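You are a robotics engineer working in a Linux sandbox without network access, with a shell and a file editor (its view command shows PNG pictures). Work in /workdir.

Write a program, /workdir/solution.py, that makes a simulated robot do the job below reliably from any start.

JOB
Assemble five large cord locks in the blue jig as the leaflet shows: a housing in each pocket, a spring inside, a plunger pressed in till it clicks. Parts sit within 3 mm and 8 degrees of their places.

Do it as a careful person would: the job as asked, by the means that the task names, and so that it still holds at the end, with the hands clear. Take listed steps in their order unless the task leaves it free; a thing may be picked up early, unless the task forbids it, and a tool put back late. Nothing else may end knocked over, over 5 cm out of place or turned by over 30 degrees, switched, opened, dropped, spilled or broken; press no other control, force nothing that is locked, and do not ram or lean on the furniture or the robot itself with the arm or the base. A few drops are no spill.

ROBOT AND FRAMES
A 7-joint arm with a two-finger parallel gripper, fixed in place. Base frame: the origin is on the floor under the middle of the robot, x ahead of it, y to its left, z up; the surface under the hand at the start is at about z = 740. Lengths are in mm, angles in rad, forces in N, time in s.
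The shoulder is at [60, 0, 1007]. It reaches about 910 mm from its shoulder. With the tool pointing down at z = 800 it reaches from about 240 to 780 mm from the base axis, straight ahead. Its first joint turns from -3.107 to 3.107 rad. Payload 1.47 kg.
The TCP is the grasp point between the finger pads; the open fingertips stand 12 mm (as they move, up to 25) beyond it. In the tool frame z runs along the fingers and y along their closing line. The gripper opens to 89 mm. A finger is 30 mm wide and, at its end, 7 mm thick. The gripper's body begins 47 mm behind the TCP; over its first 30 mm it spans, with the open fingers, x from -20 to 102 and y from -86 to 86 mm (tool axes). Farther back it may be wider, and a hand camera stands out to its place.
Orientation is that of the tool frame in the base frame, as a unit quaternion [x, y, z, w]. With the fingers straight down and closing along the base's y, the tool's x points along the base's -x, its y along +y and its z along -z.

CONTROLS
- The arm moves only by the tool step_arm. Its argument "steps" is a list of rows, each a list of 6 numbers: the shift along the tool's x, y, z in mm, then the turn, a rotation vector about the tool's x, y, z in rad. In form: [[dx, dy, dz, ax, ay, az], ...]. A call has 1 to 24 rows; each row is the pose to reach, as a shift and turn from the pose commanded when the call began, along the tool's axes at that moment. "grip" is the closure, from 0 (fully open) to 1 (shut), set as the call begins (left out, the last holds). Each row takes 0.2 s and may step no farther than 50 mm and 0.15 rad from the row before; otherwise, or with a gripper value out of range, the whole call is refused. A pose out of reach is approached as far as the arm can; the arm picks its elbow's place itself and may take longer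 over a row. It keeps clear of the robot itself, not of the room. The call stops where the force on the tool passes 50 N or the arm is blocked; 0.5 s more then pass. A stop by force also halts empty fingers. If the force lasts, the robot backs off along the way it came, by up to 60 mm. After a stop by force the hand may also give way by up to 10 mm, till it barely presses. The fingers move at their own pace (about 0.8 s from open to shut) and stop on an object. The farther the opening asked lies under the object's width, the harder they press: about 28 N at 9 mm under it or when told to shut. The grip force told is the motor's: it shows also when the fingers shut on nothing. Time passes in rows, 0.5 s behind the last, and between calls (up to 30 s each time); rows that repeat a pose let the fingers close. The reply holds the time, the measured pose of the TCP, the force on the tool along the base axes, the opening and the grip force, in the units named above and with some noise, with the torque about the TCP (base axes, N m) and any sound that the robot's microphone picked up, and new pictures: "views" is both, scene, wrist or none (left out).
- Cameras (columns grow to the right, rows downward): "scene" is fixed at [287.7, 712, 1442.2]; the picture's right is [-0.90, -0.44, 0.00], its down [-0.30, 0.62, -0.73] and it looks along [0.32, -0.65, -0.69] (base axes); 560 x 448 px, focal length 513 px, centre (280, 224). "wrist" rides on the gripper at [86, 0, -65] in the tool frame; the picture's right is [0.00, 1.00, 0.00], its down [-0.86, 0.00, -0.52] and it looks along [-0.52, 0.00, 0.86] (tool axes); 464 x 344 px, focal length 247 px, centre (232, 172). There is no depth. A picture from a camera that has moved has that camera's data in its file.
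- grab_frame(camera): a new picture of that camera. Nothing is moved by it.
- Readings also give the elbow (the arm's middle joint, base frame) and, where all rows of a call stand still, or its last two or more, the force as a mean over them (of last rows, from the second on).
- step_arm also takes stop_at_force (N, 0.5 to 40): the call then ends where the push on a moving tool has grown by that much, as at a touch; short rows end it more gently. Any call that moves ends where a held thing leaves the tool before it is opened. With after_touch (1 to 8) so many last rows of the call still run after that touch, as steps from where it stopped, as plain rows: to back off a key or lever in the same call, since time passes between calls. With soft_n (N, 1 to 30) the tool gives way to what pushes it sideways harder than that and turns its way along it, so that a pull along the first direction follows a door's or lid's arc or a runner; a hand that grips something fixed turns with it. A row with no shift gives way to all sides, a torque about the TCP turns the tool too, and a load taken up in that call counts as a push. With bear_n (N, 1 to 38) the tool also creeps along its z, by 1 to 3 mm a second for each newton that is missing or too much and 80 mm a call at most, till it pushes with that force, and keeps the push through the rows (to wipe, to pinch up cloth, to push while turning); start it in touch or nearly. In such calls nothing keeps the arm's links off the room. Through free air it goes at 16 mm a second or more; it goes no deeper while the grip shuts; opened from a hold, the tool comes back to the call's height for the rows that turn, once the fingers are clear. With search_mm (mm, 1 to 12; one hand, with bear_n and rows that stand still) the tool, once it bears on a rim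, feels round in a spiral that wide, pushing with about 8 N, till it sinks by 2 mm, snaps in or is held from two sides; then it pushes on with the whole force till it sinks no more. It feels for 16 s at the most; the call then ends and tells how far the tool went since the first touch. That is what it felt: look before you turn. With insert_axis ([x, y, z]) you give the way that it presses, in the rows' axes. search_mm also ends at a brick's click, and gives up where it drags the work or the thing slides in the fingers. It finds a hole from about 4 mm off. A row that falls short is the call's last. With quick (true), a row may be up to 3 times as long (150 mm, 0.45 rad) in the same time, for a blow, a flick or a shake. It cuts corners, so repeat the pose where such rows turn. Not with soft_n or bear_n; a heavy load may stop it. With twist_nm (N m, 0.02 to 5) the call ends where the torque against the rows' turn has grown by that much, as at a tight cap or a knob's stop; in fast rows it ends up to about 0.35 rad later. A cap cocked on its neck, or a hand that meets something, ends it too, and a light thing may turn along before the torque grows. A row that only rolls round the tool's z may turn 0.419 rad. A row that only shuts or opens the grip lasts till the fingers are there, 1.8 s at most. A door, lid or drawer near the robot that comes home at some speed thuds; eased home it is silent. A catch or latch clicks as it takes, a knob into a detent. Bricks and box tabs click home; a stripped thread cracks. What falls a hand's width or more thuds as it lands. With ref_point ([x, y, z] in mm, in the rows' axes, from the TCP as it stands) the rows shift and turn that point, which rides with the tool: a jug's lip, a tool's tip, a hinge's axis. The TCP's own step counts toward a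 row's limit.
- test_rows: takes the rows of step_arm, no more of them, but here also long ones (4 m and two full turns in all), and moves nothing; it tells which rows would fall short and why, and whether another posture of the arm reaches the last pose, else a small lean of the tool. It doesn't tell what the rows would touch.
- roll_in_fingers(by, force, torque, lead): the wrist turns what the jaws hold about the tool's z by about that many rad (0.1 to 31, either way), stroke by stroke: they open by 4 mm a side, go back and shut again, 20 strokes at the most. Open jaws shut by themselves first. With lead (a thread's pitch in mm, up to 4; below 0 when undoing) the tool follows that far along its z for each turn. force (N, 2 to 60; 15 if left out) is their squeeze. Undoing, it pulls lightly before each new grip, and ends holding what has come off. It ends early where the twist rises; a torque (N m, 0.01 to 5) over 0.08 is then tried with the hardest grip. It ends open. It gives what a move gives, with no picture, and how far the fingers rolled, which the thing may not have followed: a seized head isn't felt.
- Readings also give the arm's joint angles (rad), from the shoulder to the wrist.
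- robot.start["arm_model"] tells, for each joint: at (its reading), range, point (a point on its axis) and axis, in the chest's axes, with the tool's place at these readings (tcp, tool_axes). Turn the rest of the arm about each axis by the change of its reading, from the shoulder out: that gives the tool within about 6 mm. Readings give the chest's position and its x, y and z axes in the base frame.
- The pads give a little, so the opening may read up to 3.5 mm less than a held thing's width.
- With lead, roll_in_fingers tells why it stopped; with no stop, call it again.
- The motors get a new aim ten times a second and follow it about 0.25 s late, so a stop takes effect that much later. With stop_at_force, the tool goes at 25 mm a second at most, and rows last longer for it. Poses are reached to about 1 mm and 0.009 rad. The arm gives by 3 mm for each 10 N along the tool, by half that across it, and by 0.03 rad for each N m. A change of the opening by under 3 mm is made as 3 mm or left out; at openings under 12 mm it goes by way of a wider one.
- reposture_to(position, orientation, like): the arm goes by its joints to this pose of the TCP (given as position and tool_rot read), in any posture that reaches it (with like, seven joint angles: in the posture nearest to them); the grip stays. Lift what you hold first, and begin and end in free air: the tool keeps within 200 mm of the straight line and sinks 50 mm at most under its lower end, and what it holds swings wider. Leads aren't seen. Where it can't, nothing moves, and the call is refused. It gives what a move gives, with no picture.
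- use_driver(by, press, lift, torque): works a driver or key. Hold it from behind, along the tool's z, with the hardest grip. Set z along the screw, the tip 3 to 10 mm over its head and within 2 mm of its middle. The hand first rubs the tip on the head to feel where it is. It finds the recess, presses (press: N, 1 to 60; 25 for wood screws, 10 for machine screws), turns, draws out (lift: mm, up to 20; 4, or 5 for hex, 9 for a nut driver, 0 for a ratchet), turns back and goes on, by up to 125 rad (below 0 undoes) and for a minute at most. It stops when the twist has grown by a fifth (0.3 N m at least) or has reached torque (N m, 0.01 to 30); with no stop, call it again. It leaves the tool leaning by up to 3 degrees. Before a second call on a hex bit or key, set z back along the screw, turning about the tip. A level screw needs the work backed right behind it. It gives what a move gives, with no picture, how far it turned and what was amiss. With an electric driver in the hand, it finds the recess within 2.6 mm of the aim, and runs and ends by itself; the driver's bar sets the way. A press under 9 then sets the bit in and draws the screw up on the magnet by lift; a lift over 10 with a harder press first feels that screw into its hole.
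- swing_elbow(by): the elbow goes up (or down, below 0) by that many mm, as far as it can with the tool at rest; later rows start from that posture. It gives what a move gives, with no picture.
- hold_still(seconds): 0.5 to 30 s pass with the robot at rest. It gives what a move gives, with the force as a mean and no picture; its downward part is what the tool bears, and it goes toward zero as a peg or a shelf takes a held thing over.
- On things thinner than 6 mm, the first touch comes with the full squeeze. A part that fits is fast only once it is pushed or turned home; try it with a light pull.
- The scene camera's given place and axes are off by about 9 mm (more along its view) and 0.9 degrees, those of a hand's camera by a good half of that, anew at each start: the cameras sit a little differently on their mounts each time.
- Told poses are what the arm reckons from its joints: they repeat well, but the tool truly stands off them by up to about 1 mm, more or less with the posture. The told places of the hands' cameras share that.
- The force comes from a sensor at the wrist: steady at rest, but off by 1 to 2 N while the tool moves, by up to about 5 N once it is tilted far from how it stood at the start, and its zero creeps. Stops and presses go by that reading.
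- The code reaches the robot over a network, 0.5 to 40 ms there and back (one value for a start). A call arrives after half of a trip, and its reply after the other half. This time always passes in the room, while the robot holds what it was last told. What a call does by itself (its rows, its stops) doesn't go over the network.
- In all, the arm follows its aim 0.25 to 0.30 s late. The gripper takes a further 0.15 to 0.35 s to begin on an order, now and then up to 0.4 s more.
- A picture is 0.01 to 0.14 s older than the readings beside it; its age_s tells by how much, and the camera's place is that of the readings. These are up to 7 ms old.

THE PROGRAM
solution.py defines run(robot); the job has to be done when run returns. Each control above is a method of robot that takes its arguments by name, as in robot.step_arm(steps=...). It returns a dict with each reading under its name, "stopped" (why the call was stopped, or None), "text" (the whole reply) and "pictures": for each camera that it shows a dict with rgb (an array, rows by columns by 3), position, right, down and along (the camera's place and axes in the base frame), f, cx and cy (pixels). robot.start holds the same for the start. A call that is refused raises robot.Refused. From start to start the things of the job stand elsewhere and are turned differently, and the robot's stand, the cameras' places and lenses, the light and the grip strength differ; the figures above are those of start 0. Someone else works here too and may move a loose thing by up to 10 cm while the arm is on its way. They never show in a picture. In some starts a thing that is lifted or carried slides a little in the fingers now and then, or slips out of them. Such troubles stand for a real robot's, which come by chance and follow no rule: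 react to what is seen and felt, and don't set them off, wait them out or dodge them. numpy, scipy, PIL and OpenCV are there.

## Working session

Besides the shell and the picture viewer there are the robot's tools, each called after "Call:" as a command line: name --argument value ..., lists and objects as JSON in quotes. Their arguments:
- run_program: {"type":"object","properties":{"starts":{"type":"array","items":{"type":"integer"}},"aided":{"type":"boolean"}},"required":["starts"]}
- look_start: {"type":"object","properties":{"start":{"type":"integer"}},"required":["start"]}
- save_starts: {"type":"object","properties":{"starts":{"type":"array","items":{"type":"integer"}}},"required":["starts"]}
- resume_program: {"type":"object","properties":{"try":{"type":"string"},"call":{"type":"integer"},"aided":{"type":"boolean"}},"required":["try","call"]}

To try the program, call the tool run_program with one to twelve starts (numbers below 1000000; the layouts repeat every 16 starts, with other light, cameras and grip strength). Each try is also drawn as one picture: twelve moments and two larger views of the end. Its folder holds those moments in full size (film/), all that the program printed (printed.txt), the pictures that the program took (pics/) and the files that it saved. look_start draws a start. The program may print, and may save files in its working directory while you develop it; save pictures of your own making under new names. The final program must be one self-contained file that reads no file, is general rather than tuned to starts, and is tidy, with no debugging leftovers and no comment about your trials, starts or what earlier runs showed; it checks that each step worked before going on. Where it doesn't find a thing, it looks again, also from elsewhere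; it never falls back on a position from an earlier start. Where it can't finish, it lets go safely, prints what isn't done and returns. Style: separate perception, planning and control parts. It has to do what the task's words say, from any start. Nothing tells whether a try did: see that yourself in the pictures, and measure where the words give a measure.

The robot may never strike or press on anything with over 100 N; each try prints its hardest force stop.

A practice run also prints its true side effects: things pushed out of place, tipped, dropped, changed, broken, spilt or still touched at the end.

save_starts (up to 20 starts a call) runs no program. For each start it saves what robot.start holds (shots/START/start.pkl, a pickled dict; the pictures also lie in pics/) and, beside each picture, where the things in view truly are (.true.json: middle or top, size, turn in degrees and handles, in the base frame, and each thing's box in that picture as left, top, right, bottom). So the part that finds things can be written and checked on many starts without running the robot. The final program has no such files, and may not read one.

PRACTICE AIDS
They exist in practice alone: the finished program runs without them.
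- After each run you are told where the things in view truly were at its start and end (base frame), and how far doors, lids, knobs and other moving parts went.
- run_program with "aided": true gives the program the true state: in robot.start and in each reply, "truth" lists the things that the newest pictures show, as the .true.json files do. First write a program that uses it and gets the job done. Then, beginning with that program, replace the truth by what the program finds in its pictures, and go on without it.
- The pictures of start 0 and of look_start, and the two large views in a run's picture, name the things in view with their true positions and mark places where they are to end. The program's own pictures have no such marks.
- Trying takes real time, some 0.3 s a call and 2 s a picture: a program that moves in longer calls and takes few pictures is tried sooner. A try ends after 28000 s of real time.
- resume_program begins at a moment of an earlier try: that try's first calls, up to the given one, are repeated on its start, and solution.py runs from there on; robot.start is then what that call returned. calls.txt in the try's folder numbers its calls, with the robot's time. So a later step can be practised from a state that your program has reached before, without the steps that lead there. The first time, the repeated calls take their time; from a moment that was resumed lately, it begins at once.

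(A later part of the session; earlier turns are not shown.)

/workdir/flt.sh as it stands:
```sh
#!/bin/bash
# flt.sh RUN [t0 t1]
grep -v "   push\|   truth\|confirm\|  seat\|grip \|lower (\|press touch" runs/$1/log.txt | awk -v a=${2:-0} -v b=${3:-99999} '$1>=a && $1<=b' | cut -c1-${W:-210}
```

```bash
cd /workdir && cat src/60_job.py
```

```text
# ======================================================================
# The job
# ======================================================================

JIG_LOOKS = [((0, -40, 220), 0), ((-60, 50, 170), 0), ((-70, -30, 180), 0.8), ((20, -40, 190), 1.6),
             ((60, 50, 170), 0), ((70, -30, 180), -0.8), ((-20, -40, 190), -1.6)]    # eye in the jig's frame, turn
TRIES = 16                           # for each step at each pocket
SURVEYS = 4                          # searches of the whole bench, for each step


class Job:
    def __init__(self, robot):
        self.robot, self.pilot = robot, Pilot(robot)
        self.arm, self.kinematics = self.pilot.arm, self.pilot.kinematics
        self.bench = self.handler = None
        self.clicked, self.tries = set(), collections.Counter()
        self.surveys = 0             # searches of the whole bench since a part was last seated
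        self.failed_poses = []       # of the tool
        self.failed_tries = []       # the action, and where the part lay

    # ---- looking ----

    def find_jig(self):
        """The jig's rough frame from the scene camera, or else from looks around."""
        shoulder = self.kinematics.shoulder
        jig = spot_jig(View(self.robot.start), shoulder)
        for bearing in (0.0, -0.8, 0.8, -1.5, 1.5):
            if jig is not None:
                break
            pose = Pose(shoulder + rot_z(bearing) @ (330, 0, 130), hand_axes(bearing, 0.9))
            joints = self.kinematics.posture(pose)
            if joints is not None and self.arm.swing(pose, joints):
                jig = spot_jig(View(self.robot.grab_frame(camera="scene")), shoulder) \
                    or spot_jig(self.pilot.picture(), shoulder)
        if jig is None:
            raise Trouble("the jig wasn't found")
        return jig

    def measure_jig(self, jig):
        """The jig's exact frame and the views that gave it; calibrates the hand camera."""
        for _ in range(3):
            relief, away = blind_relief(jig), heading(jig.R[:, 1])
            top = jig(UP * JIG_SIZE[2])
            views = [self.pilot.look(top, jig(eye), relief, yaw=away - turn) for eye, turn in JIG_LOOKS]
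            views = list(filter(None, views))
            if len(views) > 3:
                jig, agreement = calibrate(views, jig, self.pilot.camera)
                log("jig", jig.p, agreement, self.pilot.camera.mount.p)
                if agreement > 0.7:
                    return jig, views
        raise Trouble("the jig couldn't be measured")

    def survey(self, jig, relief, shift=(0, 0, 0)):
        """Views of the whole bench, row by row."""
        places = [np.add((x, y, 0), shift) for row, y in enumerate((120, -5, -130))
                  for x in (225, 75, -75, -225)[::1 - 2 * (row % 2)]]
        views = [self.pilot.look(jig(place - (0, 20, 0)), jig(place + (0, 0, 250)), relief) for place in places]
        return list(filter(None, views))

    def search_bench(self):
        """Look into the pockets and over the whole bench again, from other places than before."""
        self.surveys += 1
        for pocket in set(POCKETS) - self.clicked:
            self.look_into(pocket)
        shift = rot_z(2.1 * self.surveys) @ (35, 0, 0)
        self.bench.take_stock(self.survey(self.bench.jig, self.bench.airspace(), shift), 350)
        log("stock", [(p.kind.name[0], p.pose.p.round(), round(p.score, 2)) for p in self.bench.loose])

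    def look_at(self, place, offset, **wishes):
        """A view of the place from that offset: outward, to the left and up."""
        eye = place + rot_z(self.kinematics.outward(place)) @ offset
        return self.pilot.look(place, eye, self.bench.airspace(), **wishes)

    def search_near(self, place, radius=125):
        """Find anew all parts around a place."""
        place = np.r_[place[:2], self.bench.jig.p[2]]
        views = [self.look_at(place, offset) for offset in ((-35, -65, 230), (50, 0, 230), (-35, 65, 230))]
        views = list(filter(None, views))
        if views:
            self.bench.forget(place, radius)
            self.bench.notice(views, place, radius + 10)
            log("near", [(p.kind.name, p.pose.p, p.score) for p in self.bench.loose if p.distance(place) < radius + 10])

    def inspect(self, part):
        """Close views of a loose part, with its pose brought up to date from them."""
        place, views, shown = part.pose.p, [], True
        for offset in ((25, 35, 155), (25, -55, 155), (-50, 0, 150)):
            views += filter(None, [self.look_at(place, offset)])
            shown = not views or self.bench.confirm(part, views)
            if views and shown and part.score > SURE[part.kind]:
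                break
        if not shown:
            raise Missing(place)
        if views:
            self.bench.notice(views, place, 70, SURE)
        return views

    def look_into(self, pocket):
        """Look straight down into a pocket, and note how many parts are seated there."""
        view = self.look_at(self.bench.seat(SPRING, pocket).p, (0, 0, 155), overhead=True)
        keep("seat", self.arm.reading, ("any", pocket))
        if view is None:
            raise Trouble(f"there is no view of pocket {pocket + 1}")
        self.bench.counts[pocket] = self.bench.count_in(pocket, view)
        return self.bench.counts[pocket]

    # ---- handling ----

    def planner(self, part):
        return GraspPlanner(self.kinematics, self.bench.relief(without=part), self.failed_poses)

    def shift_part(self, part, pocket):
        """Move a part to its seat, if this pocket is due to get it, or to a better
        place on the table. False if there is no way to take it."""
        bench, handler = self.bench, self.handler
        views = self.inspect(part)
        due = part.kind is KINDS[bench.counts[pocket]]
        move = plan_move(self.planner(part), part, bench.seat(part.kind, pocket) if due else None)
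        log(part.kind.name, pocket, part.pose.p, part.score, describe(move, self.kinematics))
        if move is None:
            return False
        stance = part.pose.inverse() * move.part.pose
        try:
            last = handler.hover(move)
            keep("hover", self.arm.reading, move)
            checks = ([last], views + [last]) if bench.in_sight(part, last) else ()
            if not all(bench.confirm(part, some, turned=False) for some in checks):
                raise Missing(part.pose.p)
            move.part = Part(part.kind, part.pose * stance)
            handler.pick(move)
        except Trouble:
            self.failed_poses.append(move.pick)
            raise
        bench.loose.remove(part)
        try:
            handler.carry(move)
            handler.lower(move)
        except Trouble:
            if self.arm.held:
                self.failed_poses.append(move.pick)
                handler.put_back(move)
            raise
        handler.let_go()
        if not move.target.exact:
            bench.loose.append(Part(part.kind, move.target.pose, part.score))
        elif self.look_into(pocket) <= KINDS.index(part.kind):
            raise Trouble(f"it doesn't show in pocket {pocket + 1}")
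        else:
            self.surveys = 0
        if bench.on_jig(part) and bench.nearest_pocket(part) not in self.clicked:
            self.look_into(bench.nearest_pocket(part))
        return True

    def drag_part(self, part, _pocket):
        """Draw a part out of a tight spot. False if there is no way to."""
        way = plan_drag(self.planner(part), part)
        log("drag", part.kind.name, part.pose.p, way and (way[1].p - way[0].p, way[0].R[:, 2]))
        if way is None:
            return False
        self.failed_tries.append((self.drag_part, part.pose.p))
        self.failed_poses.append(way[0])
        self.handler.drag(*way)
        self.arm.open_to(30)
        self.search_near(part.pose.p, 70)
        return True

    def sweep_part(self, part, _pocket):
        """Push a part off the jig. False if there is no way to."""
        way = plan_sweep(self.planner(part), part)
        log("sweep", part.kind.name, part.pose.p, way and way[1].p - way[0].p)
        if way is None:
            return False
        self.failed_tries.append((self.sweep_part, part.pose.p))
        self.handler.sweep_off(*way)
        self.search_near(part.pose.p)
        return True

    def options(self, kind, pocket):
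        """What may be done toward seating a part of this kind, as (rank, action, part): clear the jig,
        bring a part, make room around one or draw it out. Doubts and failures set an option back."""
        own = [part for part in self.bench.loose if part.kind is kind]
        for part in self.bench.loose:
            doubt = 20 * max(0.0, SURE[part.kind] - part.score)
            if self.bench.on_jig(part):
                ranks = (0, self.shift_part), (doubt + 3, self.drag_part), (doubt + 3.5, self.sweep_part)
            elif part in own:
                ranks = (doubt + 2 + 4 * self.bench.obstructed(pocket), self.shift_part), (doubt + 6, self.drag_part)
            else:
                ranks = [(doubt + 5, self.shift_part)] if any(part.distance(other.pose.p) < 55 for other in own) else []
            for rank, action in ranks:
                failures = sum(failed == action and part.distance(place) < 8 for failed, place in self.failed_tries)
                yield rank + 2.5 * failures + part.distance(self.arm.pose.p) / 1000, action, part

    def fill(self, kind, pocket):
        """One move toward getting a part of this kind into its seat, or else a search for one."""
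        for rank, action, part in sorted(self.options(kind, pocket), key=lambda option: option[0]):
            if rank > 7.5 + 2 * self.surveys and self.surveys < SURVEYS:
                break
            try:
                if action(part, pocket):
                    return
            except Trouble:
                self.failed_tries.append((action, part.pose.p))
                raise
        if self.surveys < SURVEYS:
            self.search_bench()

    def press(self, pocket):
        if self.handler.press(pocket):
            self.clicked.add(pocket)
        else:
            self.look_into(pocket)
            raise Trouble("the plunger didn't click")

    def next_pocket(self):
        """The pocket that is next in the leaflet's order, or None when there is no more to do."""
        counts = self.bench.counts
        waiting = [k for k in POCKETS if k not in self.clicked and self.tries[k, counts[k]] < TRIES]
        return min(waiting, key=lambda k: (min(counts[k], 2), self.bench.obstructed(k)), default=None)

    def assemble(self):
        jig, views = self.measure_jig(self.find_jig())
        self.arm.open_to(30)
        self.bench = Bench(jig, views + self.survey(jig, blind_relief(jig)))
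        log("stock", [(p.kind.name[0], round(p.score, 2)) for p in self.bench.loose])
        self.handler = Handler(self.pilot, self.bench)
        for pocket in iter(self.next_pocket, None):
            count = self.bench.counts[pocket]
            self.tries[pocket, count] += 1
            try:
                self.fill(KINDS[count], pocket) if count < len(KINDS) else self.press(pocket)
            except Trouble as trouble:
                print(f"Pocket {pocket + 1}, {KINDS[min(count, 2)].name}: {trouble}; looking again.")
                with contextlib.suppress(Trouble):
                    self.recover(trouble, pocket)

    def recover(self, trouble, pocket):
        """Free the hand and find out how things lie after a step has failed."""
        if self.arm.held:
            self.handler.set_down()
        self.arm.open_to(30)
        self.search_near(trouble.place if isinstance(trouble, Missing) else self.arm.pose.p)
        if not isinstance(trouble, (Missing, Blocked)):
            self.look_into(pocket)

    def withdraw(self):
        """Let go of whatever is still held, gently, and take the hand clear."""
        arm = self.arm
        if arm.held:
            self.handler.set_down()
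        arm.line(arm.aim.shifted(UP * max(0.0, TABLE_Z + 200 - arm.aim.p[2])))

    def report(self):
        for pocket in POCKETS:
            if pocket not in self.clicked:
                lacking = [f"no {kind.name}" for kind in KINDS[self.bench.counts[pocket] if self.bench else 0:]]
                print(f"Not done: pocket {pocket + 1} has {', '.join(lacking) or 'a plunger that did not click'}.")
        print(f"{len(self.clicked)} of {len(POCKETS)} cord locks are assembled.")


def run(robot):
    job = Job(robot)
    try:
        job.assemble()
    except (Trouble, robot.Refused) as trouble:
        print(f"Stopped: {trouble}.")
    job.withdraw()
    job.report()
```

```bash
cd /workdir && ls runs/026_start95 && ./flt.sh 026_start95 | cut -c1-220 | head -150
```

```text
calls.txt
film
film.png
kept.pkl
log.txt
pics
printed.txt
solution.py
    24 jig [690.11,80.0,740.85] 0.93 [82.37,2.71,-69.12]
    58 stock ((p 1.08) (p 1.06) (h 1.03) (h 1.03) (p 1.02) (p 1.01) (h 1.00) (h 0.96) (h 0.95) (p 0.93) (s 0.66) (s 0.64) (s 0.64) (s 0.59) (s 0.55))
    90 housing 0 [597.0,197.39,758.75] 0.88 SEAT sq17.9 gap5.0 t0 y-33 -> t0 y75 tip[-0.0,0.0,-1.0] drop0.0 cost0.05
   128 housing 1 [589.11,112.04,758.86] 0.90 SEAT sq17.9 gap5.0 t-0 y-18 -> t0 y79 tip[0.0,0.0,-1.0] drop0.0 cost0.06
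   180 Pocket 2, housing: it doesn't go in; looking again.
   188 near ((plunger [524.89,6.77,745.13] 1.05) (housing [590.92,111.39,758.73] 1.00) (plunger [645.71,130.17,745.08] 0.83) (spring [569.84,77.51,749.84] 0.68) (spring [533.8,195.67,749.84] 0.58) (spring [519.
   196 housing 1 [648.44,-71.83,758.67] 0.96 SEAT sq17.9 gap5.0 t0 y-31 -> t0 y79 tip[-0.0,0.0,-1.0] drop0.0 cost0.06
   220 CHAOS from [-71.0,20.0,73.0] (([-92.0,-0.0,23.0] 0) ([-76.0,38.0,8.0] 90))
   220 Pocket 2, housing: test drop; looking again.
   230 near ((housing [590.92,111.39,758.73] 1.00) (plunger [645.99,130.02,745.17] 1.00) (housing [728.29,156.38,749.64] 0.87))
   247 housing 1 [728.47,156.4,749.62] 0.66 STAGE sq28.2 gap5.0 t0 y-12 -> t0 y0 tip[0.0,5.0,1.0] drop0.0 cost2.69
   298 housing 1 [532.34,-106.92,758.8] 1.00 SEAT sq17.9 gap5.0 t0 y40 -> t0 y79 tip[0.0,-0.0,-1.0] drop0.0 cost0.06
   342 housing 2 [703.65,-91.05,758.83] 0.78 SEAT sq17.9 gap5.0 t0 y-82 -> t-0 y83 tip[0.0,0.0,-1.0] drop0.0 cost0.13
   390 housing 3 [469.59,149.95,749.75] 0.90 STAGE sq28.2 gap5.0 t-40 y-0 -> t50 y-93 tip[0.0,-2.0,-4.0] drop0.0 cost1.72
   432 housing 3 [470.09,150.22,758.85] 0.84 SEAT sq17.9 gap5.0 t0 y0 -> t-0 y87 tip[0.0,-0.0,-1.0] drop0.0 cost0.08
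   468 housing 4 [591.08,111.45,758.73] 0.94 SEAT sq28.2 gap5.0 t0 y72 -> t-0 y1 tip[0.0,0.0,2.0] drop3.4 cost0.43
   504 spring 0 [570.09,77.48,749.84] 0.55 SEAT sq8.8 gap5.0 t-0 y6 -> t-0 y-15 tip[0.0,-0.0,1.0] drop24.0 cost0.10
   537 spring 1 [533.83,196.35,749.84] 0.60 SEAT sq8.8 gap5.0 t0 y7 -> t0 y-11 tip[0.0,0.0,1.0] drop24.0 cost0.10
   554 CHAOS from [-24.0,30.0,77.0] (([-92.0,-0.0,17.0] 0) ([-25.0,29.0,8.0] 0))
   554 Pocket 2, spring: test drop; looking again.
   563 near ((plunger [645.75,130.0,745.18] 0.94) (spring [718.52,105.43,749.86] 0.52))
   569 spring 1 [718.08,104.84,749.85] 0.46 SEAT sq8.8 gap5.0 t-0 y-9 -> t0 y-11 tip[-0.0,-12.0,1.0] drop24.0 cost0.22
   604 spring 2 [786.89,-60.9,749.82] 0.55 SEAT sq8.8 gap5.0 t10 y5 -> t10 y-7 tip[-0.0,-0.0,2.0] drop24.5 cost0.21
   636 spring 3 [873.19,63.29,749.83] 0.68 SEAT sq8.8 gap5.0 t35 y-4 -> t35 y-3 tip[0.0,-10.0,10.0] drop24.4 cost0.78
   653 CHAOS from [32.0,-9.0,81.0] (([-47.0,-0.0,17.0] 0) ([0.0,-0.0,17.0] 0))
   653 Pocket 4, spring: test drop; looking again.
   661 near ((plunger [792.38,-23.86,745.15] 1.08) (plunger [645.72,129.94,745.17] 0.97))
   667 spring 3 [597.85,163.32,745.26] 0.59 STAGE sq8.8 gap5.0 t60 y-76 -> t-20 y-0 tip[-0.0,10.0,-2.0] drop0.0 cost2.60
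   717 spring 3 [481.21,160.27,750.47] 0.48 SEAT sq8.8 gap5.0 t10 y-9 -> t0 y-3 tip[-0.0,0.0,1.0] drop23.9 cost0.12
   765 spring 4 [519.29,79.63,749.83] 0.48 SEAT sq8.8 gap5.0 t-0 y-10 -> t-0 y1 tip[-0.0,-0.0,1.0] drop24.0 cost0.10
   804 plunger 0 [558.81,-35.64,745.03] 0.81 STAGE sq13.7 gap5.0 t-0 y10 -> t-0 y-90 tip[0.0,-2.0,2.0] drop0.0 cost1.60
   837 plunger 0 [500.79,89.89,745.2] 0.89 SEAT sq13.7 gap5.0 t-40 y88 -> t50 y-16 tip[0.0,7.0,1.0] drop4.0 cost1.09
   901 plunger 1 [645.96,130.28,745.16] 0.79 SEAT sq13.7 gap5.0 t-30 y-136 -> t60 y-12 tip[0.0,6.0,3.0] drop4.6 cost1.45
   930 CHAOS from [-66.0,9.0,85.0] (([-11.0,31.0,14.0] 180) ([-92.0,-0.0,37.0] 0))
   930 Pocket 2, plunger: test drop; looking again.
   938 near ((plunger [720.64,91.14,756.15] 0.68))
   949 plunger 1 [525.05,6.6,745.13] 0.80 SEAT sq13.7 gap5.0 t-40 y69 -> t50 y-12 tip[0.0,7.0,1.0] drop4.0 cost0.99
  1004 plunger 2 [792.79,-24.13,745.15] 0.85 STAGE SKEW26.5 gap5.0 t10 y45 -> t10 y-0 tip[1.0,1.0,3.0] drop0.0 cost2.30
  1043 plunger 2 [500.34,90.25,745.2] 0.86 SEAT sq13.7 gap5.0 t-40 y43 -> t50 y-8 tip[-0.0,-7.0,1.0] drop4.0 cost0.94
  1101 plunger 3 [764.53,-117.72,745.21] 0.90 STAGE SKEW26.5 gap5.0 t10 y-48 -> t10 y45 tip[4.0,-1.0,6.0] drop0.0 cost2.29
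  1126 stop stopped in row 12: the held thing left the tool; the commanded pose is now the measured one [-82.39,66.64,0.6,0.0,0.01,0.63]
  1126 Pocket 4, plunger: it slipped out of the fingers; looking again.
  1133 near ((plunger [528.19,57.85,745.16] 0.99))
  1139 plunger 3 [528.48,58.31,745.15] 0.90 SEAT sq13.7 gap5.0 t-40 y-96 -> t50 y-3 tip[0.0,7.0,1.0] drop4.0 cost1.08
  1160 CHAOS from [52.0,10.0,79.0] (([-11.0,31.0,14.0] 180) ([0.0,-0.0,37.0] 0) ([35.0,63.0,4.0] 90))
  1160 Pocket 4, plunger: test drop; looking again.
  1168 near ((plunger [720.31,90.45,756.22] 0.77) (plunger [753.03,44.75,745.16] 0.55))
  1188 plunger 3 [720.55,90.66,751.29] 0.47 SEAT sq8.7 gap5.0 t-0 y22 -> t0 y85 tip[18.0,0.0,5.0] drop0.0 cost0.34
  1261 Pocket 4, plunger: the plunger didn't click; looking again.
  1270 near ((plunger [744.52,38.36,751.22] 0.56))
  1301 Pocket 4, plunger: the plunger didn't click; looking again.
  1308 near ((plunger [744.6,38.19,751.25] 0.55))
  1337 Pocket 4, plunger: the plunger didn't click; looking again.
  1344 near ((plunger [745.11,41.43,751.22] 0.66))
  1376 Pocket 4, plunger: the plunger didn't click; looking again.
  1384 near ((plunger [745.02,38.21,751.2] 0.60))
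  1412 Pocket 4, plunger: the plunger didn't click; looking again.
  1420 near ((plunger [745.12,41.49,751.22] 0.62))
  1447 Pocket 4, plunger: the plunger didn't click; looking again.
  1454 near ((plunger [745.08,41.43,751.23] 0.66))
  1483 Pocket 4, plunger: the plunger didn't click; looking again.
  1490 near ((plunger [744.95,41.26,751.21] 0.63))
  1519 Pocket 4, plunger: the plunger didn't click; looking again.
  1528 near ((plunger [745.08,41.31,751.21] 0.61))
  1556 Pocket 4, plunger: the plunger didn't click; looking again.
  1563 near ((plunger [746.66,40.95,750.64] 0.71))
  1591 Pocket 4, plunger: the plunger didn't click; looking again.
  1599 near ((plunger [744.55,38.3,751.21] 0.58))
  1626 Pocket 4, plunger: the plunger didn't click; looking again.
  1633 near ((plunger [745.04,41.37,751.21] 0.63))
  1660 Pocket 4, plunger: the plunger didn't click; looking again.
  1669 near ((plunger [744.88,37.88,751.07] 0.72))
  1699 Pocket 4, plunger: the plunger didn't click; looking again.
  1707 near ((plunger [746.3,41.47,750.98] 0.70))
  1739 Pocket 4, plunger: the plunger didn't click; looking again.
  1746 near ((plunger [744.89,41.33,751.21] 0.70))
  1777 Pocket 4, plunger: the plunger didn't click; looking again.
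  1785 near ((plunger [744.75,37.95,751.22] 0.55))
  1816 Pocket 4, plunger: the plunger didn't click; looking again.
  1823 near ((plunger [744.64,38.35,751.24] 0.62))
  1833 plunger 4 [753.32,44.88,745.16] 0.81 STAGE sq13.7 gap2.5 t-0 y36 -> t-0 y-92 tip[0.0,-3.0,16.0] drop0.0 cost2.11
  1856 pick touch -0.50
  1879 plunger 4 [500.36,90.54,745.2] 0.87 SEAT sq13.7 gap5.0 t-40 y88 -> t50 y1 tip[-0.0,7.0,1.0] drop4.0 cost1.04
  1931 Not done: pocket 4 has a plunger that did not click.
  1931 4 of 5 cord locks are assembled.
```

```bash
cd /workdir && cat src/50_handling.py src/28_world.py
```

```text
# ======================================================================
# Control: picking, placing and pressing
# ======================================================================

TOUCH = 3.5                          # the force that counts as a touch
PROBES = [(0, 0), (0, -1.6), (0, 1.6), (1.7, 0), (-1.7, 0), (0, 0), (0, -3.2), (0, 3.2)]    # around a seat


class Handler:
    """The steps of handling one part. Each raises Trouble if it doesn't work."""

    def __init__(self, pilot, bench):
        self.pilot, self.arm, self.bench = pilot, pilot.arm, bench

    def go(self, goal, cargo=None, then=None):
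        if not self.pilot.travel(goal, self.bench.airspace(), cargo, then):
            raise Trouble("no way there")

    def above(self, pose, points, height):
        """The pose raised till these points of the tool frame are that high over all that is near."""
        lack = height - self.bench.relief().headroom(pose(points), 10)
        return pose.shifted(UP * max(lack, 0.0))

    def hover(self, move):
        """Go over the part with the fingers set for it; returns the view from there."""
        self.arm.open_to(move.opening)
        self.go(self.above(move.pick, finger_points(move.opening), 14), then=move.pick)
        return self.pilot.picture()

    def pick(self, move):
        arm, goal = self.arm, move.pick
        top = Pose([*goal.p[:2], arm.aim.p[2]], goal.R)
        arm.line(top)
        arm.settle()
        if arm.feel(goal.p - top.p, TOUCH, mm=2.0):
            short = arm.pose.p[2] - goal.p[2]
            log("pick touch", short)
            if short > 2.5:
                arm.line(top)
                raise Blocked("the fingers met something on the way down")
            arm.line(goal.shifted(UP * (short + 0.7)))
        arm.settle()
        taken_at = arm.pose
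        width = arm.grip()
        log("grip", width, "miss", goal.gap(taken_at))
        fits = -4 < width - move.grip.width < 1.5 if move.grip.square else width > 5
        if not fits:
            arm.open_to(move.opening)
            arm.line(top)
            raise Blocked(f"the fingers closed to {width:.1f} mm")
        miss = goal.gap(taken_at).reshape(2, 3) @ goal.R * ((1, 0, 1), (0, 1, 0))    # the fingers take out the rest
        move.hold = move.hold * Pose(miss[0], rot(miss[1]))
        arm.line(top, mm=15.0)
        keep("lift", self.pilot.picture() and arm.reading, move)

    def carry(self, move):
        """Bring the held part over its target."""
        cargo = move.hold.inverse()(move.part.kind.vertices)
        load = np.vstack([cargo, finger_points(move.opening)])
        over = self.above(move.place, load, 10)
        if move.target.exact:
            self.go(over.shifted(-30 * self.bench.jig.R[:, 1]), cargo, then=move.place)
            keep("hand", self.pilot.picture() and self.arm.reading, move)
            self.arm.line(over)
        else:
            self.go(over, cargo, then=move.place)

    def lower(self, move):
        """Let the part down till it touches; at a seat, try around it till it goes in."""
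        arm, goal = self.arm, move.place
        entry = max(0.0, -self.bench.relief().headroom((goal * move.hold.inverse())(move.part.kind.vertices), 3))
        for probe in PROBES if move.target.exact else PROBES[:1]:
            start = goal.shifted(self.bench.jig.R @ (*probe, entry + 5))
            if not arm.feel(start.p - arm.aim.p, TOUCH, mm=2.5):
                arm.settle()
                arm.feel(-UP * (entry + 7), TOUCH)
            height = arm.pose.p[2] - goal.p[2]
            log("lower", probe, "at", self.bench.jig.R.T @ (arm.pose.p - goal.p), entry)
            if height < max(move.target.drop - move.drop + 2, 4.5):
                return
            arm.line(arm.aim.shifted(UP * max(entry + 5 - height, 3)), mm=5.0)
            if height > entry + 3.5:
                break
        raise Trouble("it doesn't go in" if move.target.exact else "something is in the way")

    def let_go(self):
        """Take off any push, open a little and rise straight up."""
        arm = self.arm
        held_up = arm.pose.p[2] - arm.aim.p[2]
        if held_up > 1.2:
            arm.line(arm.aim.shifted(UP * held_up))
        arm.open_to(arm.held + 2 * RELEASE_GAP)
        arm.line(arm.aim.shifted(UP * 12), mm=6.0)
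        arm.line(arm.aim.shifted(UP * 25))

    def put_back(self, move):
        cargo = move.hold.inverse()(move.part.kind.vertices)
        self.go(self.above(move.pick, np.vstack([cargo, finger_points(move.opening)]), 10), cargo, then=move.pick)
        self.arm.feel(move.pick.p - self.arm.aim.p, TOUCH, mm=1.5)
        self.let_go()

    def set_down(self):
        """Lower what is held till it touches, wherever the hand is, and let go."""
        with contextlib.suppress(Trouble):
            self.arm.feel(UP * (TABLE_Z - self.arm.aim.p[2]), TOUCH, mm=2.0)
            self.let_go()

    def drag(self, start, end):
        """Bear lightly on a part with the shut fingertips and draw it along."""
        arm = self.arm
        arm.open_to(0)
        self.go(self.above(start, finger_points(0), 10), then=start)
        arm.settle()
        touched = arm.feel(start.p - 3 * UP - arm.aim.p, TOUCH)
        log("drag touch", touched, arm.pose.p - start.p)
        if touched and arm.pose.p[2] < start.p[2] + 3:
            arm.shove(-0.8 * UP)
            arm.feel(end.p - start.p, 3 * TOUCH, mm=2.0)
            log("dragged", arm.pose.p - end.p, arm.force)
        arm.line(arm.aim.shifted(UP * 35), mm=12.0)

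    def sweep_off(self, start, end):
        """Pass the fingers along both sides of a housing, just over the jig."""
        arm = self.arm
        arm.open_to(ASTRIDE)
        self.go(self.above(start, finger_points(ASTRIDE), 25), then=start)
        arm.settle()
        if not arm.feel(start.p - arm.aim.p, TOUCH, mm=2.0):
            arm.settle()
            arm.feel(end.p - start.p, 2 * TOUCH, mm=2.0)
            log("swept", arm.pose.p - end.p, arm.force)
            arm.line(start, mm=6.0)
        arm.line(arm.aim.shifted(UP * 45), mm=12.0)

    def press(self, pocket):
        """Push the plunger down with the shut fingertips; True if it clicked."""
        arm, jig = self.arm, self.bench.jig
        top = Pose(jig([POCKET_XS[pocket], 0, PLUNGER_TOP + finger_reach(0)]), hand_axes(heading(jig.R[:, 1])))
        arm.open_to(0)
        self.go(top.shifted(UP * 14), then=top)
        arm.settle()
        free = arm.mean_force()
        touched = arm.feel(-UP * 19, TOUCH)
        log("press touch", touched, arm.pose.p - top.p)
        clicked = False
        if touched and arm.pose.p[2] < top.p[2] + 8:
            start = arm.pose
            for _ in range(16):
                push, drift = arm.force - free, arm.pose.p - start.p
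                if clicked or push[2] > 34 or drift[2] < -6:
                    break
                aside = np.clip(0.2 * push - 0.8 * drift, -1.5, 1.5) * (1, 1, 0)
                arm.shove(aside - UP * (3.5 if push[2] < 15 else 1.8))
                clicked = "snap" in arm.sounds or "click" in arm.sounds
                log("   push", arm.force - free, arm.pose.p - start.p, arm.sounds)
            arm.shove(start.p - arm.aim.p, rows=3)
        arm.line(top.shifted(UP * 25), mm=12.0)
        return clicked
# ======================================================================
# Perception: what is known of the bench
# ======================================================================

LIKELY = {HOUSING: 0.5, SPRING: 0.28, PLUNGER: 0.45}    # scores from which a fit counts as a part
SURE = {HOUSING: 0.7, SPRING: 0.45, PLUNGER: 0.7}
FLIGHT_LEVEL = 40                                        # above any loose part, wherever it may have got to


class Bench:
    """The jig, the things around it, the loose parts and the parts in their seats."""

    def __init__(self, jig, views):
        self.jig, self.ground = jig, jig_relief(jig)
        self.bars = add_bars(self.ground, views)
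        self.loose = []
        self.counts = [0 for _ in POCKETS]               # how many of its three parts each pocket holds
        self.take_stock(views, 275)

    def take_stock(self, views, half_width):
        """Find all loose parts and obstacles anew, from views of the whole bench."""
        foot, slope = leaflet_foot(self.jig, views)
        self.field = np.zeros(Relief.SHAPE, np.float32)
        corners = [(x, y) for x in (-half_width, half_width) for y in (-320, foot + slope * x - 3)]
        paint_hull(self.field, corners - Relief.CORNER, 1)
        self.loose = []
        self.notice(views, self.jig.p, 600)
        trusted = [part for part in self.parts()    # a doubtful one at the bench's sides may be something else
                   if part.score > SURE[part.kind] or abs(self.ground.into(part.pose.p)[0]) < 255]
        self.obstacles = other_things(self.ground, views, trusted, foot, slope)
        for bar, x in itertools.product(self.bars, POCKET_XS):
            self.obstacles.add(self.ground.into(bar(rectangle(x, 0, 4, 4))), PEG_HEIGHT)

    def parts(self, without=None):
        return [part for part in self.loose + self.seated() if part is not without]

    def seated(self):
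        return [Part(kind, self.seat(kind, pocket), 1.0) for pocket in POCKETS for kind in KINDS[:self.counts[pocket]]]

    def seat(self, kind, pocket):
        return self.jig * Pose([POCKET_XS[pocket], 0, kind.seat])

    def on_jig(self, part):
        return bool(np.all(np.abs(self.ground.into(part.pose.p)[:2]) < np.array(JIG_SIZE[:2]) / 2))

    def obstructed(self, pocket):
        """True if a loose part lies in or over the pocket."""
        return any(self.on_jig(part) and part.distance(self.seat(HOUSING, pocket).p) < 23 for part in self.loose)

    def nearest_pocket(self, part):
        return min(POCKETS, key=lambda pocket: part.distance(self.seat(HOUSING, pocket).p))

    def relief(self, without=None):
        return self.obstacles.with_parts(self.parts(without))

    def airspace(self):
        """The relief to keep above on the way from place to place."""
        return Relief(self.jig, np.maximum(self.relief().heights, FLIGHT_LEVEL))

    def forget(self, place, radius):
        self.loose = [part for part in self.loose if part.distance(place) > radius]

    def notice(self, views, place, radius, least=LIKELY):
        """Add the parts that the views show near this place and that weren't known."""
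        region = np.zeros(Relief.SHAPE, np.float32)
        cv2.circle(region, tuple(int(v) for v in self.ground.into(place)[:2] - Relief.CORNER), radius, 1, -1)
        found = Finder(views, self.ground, self.parts()).search(KINDS[min(self.counts):], region * self.field)
        empty = [self.seat(HOUSING, pocket).p for pocket in POCKETS if not self.counts[pocket]]    # these hide much
        found = [part for part in found
                 if part.score > least[part.kind] * (0.65 if any(part.distance(seat) < 12 for seat in empty) else 1)
                 and all(other.distance(part.pose.p) > 8 for other in self.parts())]
        for part in found:
            pocket = self.nearest_pocket(part)
            seat = self.seat(HOUSING, pocket)
            if part.kind is HOUSING and part.pose.R[2, 2] > 0.99 and np.linalg.norm(part.pose.p - seat.p) < 3:
                self.counts[pocket] = 1
            else:
                self.loose.append(part)

    def in_sight(self, part, view):
        return Clues(view, self.ground, self.parts(part)).sight(part.vertices) > 0.4

    def confirm(self, part, views, turned=True):
        """Fit a known part to new views; False if it doesn't show in them.
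        With `turned` it may have been turned or shifted a little since it was last seen."""
        finder = Finder(views, self.ground, self.parts(part))
        fit = finder.refine(part, finder.clues, reaches=(5, 3, 2))
        if turned:
            fit = finder.improve(fit, finder.clues)
            if fit.score < SURE[part.kind]:
                alike = [kind for kind in KINDS[min(self.counts):] if (kind is SPRING) == (part.kind is SPRING)]
                fresh = finder.identify(alike or [part.kind], part.pose.p)
                fit = fresh if fresh is not None and fresh.score > fit.score else fit
        log("   confirm", part.kind.name, part.pose.gap(fit.pose), fit.score, fit.detail)
        shown = fit.score > 0.6 * LIKELY[fit.kind]
        if shown:
            part.kind, part.pose, part.score = fit.kind, fit.pose, fit.score
        return shown

    def count_in(self, pocket, view):
        """How many parts a view from straight above shows to be seated in the pocket."""
        seat = self.seat(HOUSING, pocket)
        blue = sample(view.blue, view.project(seat(box(range(-10, 11), range(-6, 7), (18,))))).mean()
        mouth = sample(view.value, view.project(seat(box(np.linspace(-5, 5, 15), np.linspace(-2.8, 2.8, 9), (24,)))))
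        darkest, usual, brightest = np.percentile(mouth, (3, 50, 97))
        edged, shine = mouth_rim(view, seat), spring_ring(view, self.seat(SPRING, pocket))
        log("   seat", pocket, "rim", edged, "blue", blue, "ring", shine, "mouth", darkest, usual, brightest)
        if blue > 0.4 or edged < 0.7:
            return self.counts[pocket] if blue <= 0.4 and self.obstructed(pocket) else 0
        if shine > 0.15 or brightest > 0.9:
            return 2
        return 3 if darkest > (0.45 if self.counts[pocket] >= 2 else 0.6) * usual else 1


def mouth_rim(view, seat):
    """The share of a seated housing's mouth along which the rim is lighter than the inside."""
    centres = box(np.arange(-1.8, 1.9, 0.3), np.arange(-1.5, 1.6, 0.3), (18,))
    (a, b), along = MOUTH, np.linspace(-0.8, 0.8, 9)
    frames = (np.vstack([box(a * along, (-b - d, b + d), (0,)), box((-a - d, a + d), b * along, (0,))])
              for d in (-0.7, 0.7))
    inside, rim = (sample(view.value, view.project(seat(centres[:, None] + frame))) for frame in frames)
    return float((inside < 0.8 * rim).mean(axis=1).max())


def spring_ring(view, seat):
    """How far the brightest ring near a spring's seat outshines its middle."""
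    centres = box(np.arange(-3, 3.1, 0.3), np.arange(-1.8, 1.9, 0.3), (8,))
    around = loft([(0, 3.9, 3.9)], count=24)
    ring, middle = (sample(view.value, view.project(seat(centres[:, None] + k * around))) for k in (1, 0.3))
    return float((np.percentile(ring, 35, axis=1) - middle.mean(axis=1)).max())
```

```bash
cd /workdir && awk '$1>=1160 && $1<=1265' runs/026_start95/log.txt | cut -c1-260 | head -70; cat t_a.py | head -60
```

```text
  1160 CHAOS from [52.0,10.0,79.0] (([-11.0,31.0,14.0] 180) ([0.0,-0.0,37.0] 0) ([35.0,63.0,4.0] 90))
  1160 Pocket 4, plunger: test drop; looking again.
  1168 near ((plunger [720.31,90.45,756.22] 0.77) (plunger [753.03,44.75,745.16] 0.55))
  1175    seat 3 rim 1.00 blue 0.00 ring 0.53 mouth 0.19 0.44 1.29
  1179    confirm plunger [0.52,1.25,0.03,-2.73,-1.55,0.0] 0.50 (0.74 0.60 0.93 0.50)
  1183    confirm plunger [-0.27,-1.0,-3.45,0.0,0.01,0.01] 0.48 (0.72 0.60 0.96 0.59)
  1188    confirm plunger [-0.02,-0.03,-1.52,-0.0,-0.0,0.02] 0.47 (0.69 0.60 0.97 0.58)
  1188 plunger 3 [720.55,90.66,751.29] 0.47 SEAT sq8.7 gap5.0 t-0 y22 -> t0 y85 tip[18.0,0.0,5.0] drop0.0 cost0.34
  1200    truth hover [0.45,0.34,3.71] tool [0.57,-0.08,-3.71] tilt 180 yaw 30.00 exp 0.28
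  1200    confirm plunger [-0.71,-0.78,0.01,-0.0,-0.0,0.07] 0.38 (0.63 0.60 0.93 0.66)
  1200    confirm plunger [0.66,0.6,0.06,0.0,0.0,-0.04] 0.45 (0.67 0.60 0.98 0.62)
  1210 grip 9.50 miss [-0.08,0.28,-0.21,0.0,-0.01,0.0]
  1212    truth lift [0.58,0.3,3.64] tool [0.66,0.04,-3.64] tilt 179 yaw 31.00 exp 0.25
  1217    truth hand [0.2,0.46,4.29] tool [0.48,0.2,-4.29] tilt 180 yaw 88.00 exp 0.02
  1229 lower (0 0) at [-0.25,0.48,-0.85] 18.80
  1236    seat 3 rim 1.00 blue 0.01 ring 0.06 mouth 0.35 0.48 0.53
  1243 press touch True [0.48,0.5,4.35]
  1244    push [0.14,-0.06,4.69] [0.9,-0.6,-0.6] 
  1245    push [-0.46,-0.56,8.19] [1.0,-0.2,-0.9] 
  1246    push [-0.56,-0.66,11.99] [1.0,0.1,-1.3] 
  1247    push [-1.06,-0.26,15.79] [1.2,-0.1,-1.4] 
  1248    push [-1.16,-0.96,18.09] [1.3,0.0,-1.5] 
  1249    push [-0.36,-0.56,19.89] [0.6,0.0,-1.6] 
  1250    push [-0.26,-0.66,21.09] [0.4,-0.6,-1.7] 
  1251    push [-1.06,-0.16,23.49] [0.7,0.2,-1.8] 
  1252    push [-1.36,-0.26,25.89] [0.7,0.1,-1.9] 
  1253    push [-0.56,-0.46,26.49] [0.3,0.1,-1.9] 
  1254    push [-1.26,-0.46,28.89] [0.5,0.1,-2.0] 
  1255    push [-1.56,0.04,31.49] [0.6,-0.2,-2.1] 
  1256    push [-1.76,-0.36,33.79] [0.5,-0.2,-2.2] 
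  1257    push [-0.76,-0.56,34.79] [0.3,0.2,-2.2] 
  1261    seat 3 rim 1.00 blue 0.00 ring 0.08 mouth 0.34 0.49 0.53
  1261 Pocket 4, plunger: the plunger didn't click; looking again.
from devlib2 import *
import sys
run,t0,t1=sys.argv[1],float(sys.argv[2]),float(sys.argv[3]); P=[float(v) for v in sys.argv[4:7]]
V,J=tape_views('runs/'+run,t0,t1)
ims=show_at(V,P,h=int(sys.argv[7]) if len(sys.argv)>7 else 40,sc=3,n=18)
while len(ims)%6: ims.append(ims[0]*0)
cv2.imwrite('v/a.png',np.vstack([np.hstack(ims[i:i+6]) for i in range(0,len(ims),6)]))
for v in V:
    T=[t for t in v.log.get('truth') or [] if t['name'].startswith('large') and np.linalg.norm(np.array(t['centre'])[:2]-P[:2])<20]
    s=[(t['name'][6],t['centre'],t['tilt'],t['yaw']) for t in T]
    if T and s!=globals().get('last'): print(round(v.t),s); last=s
```

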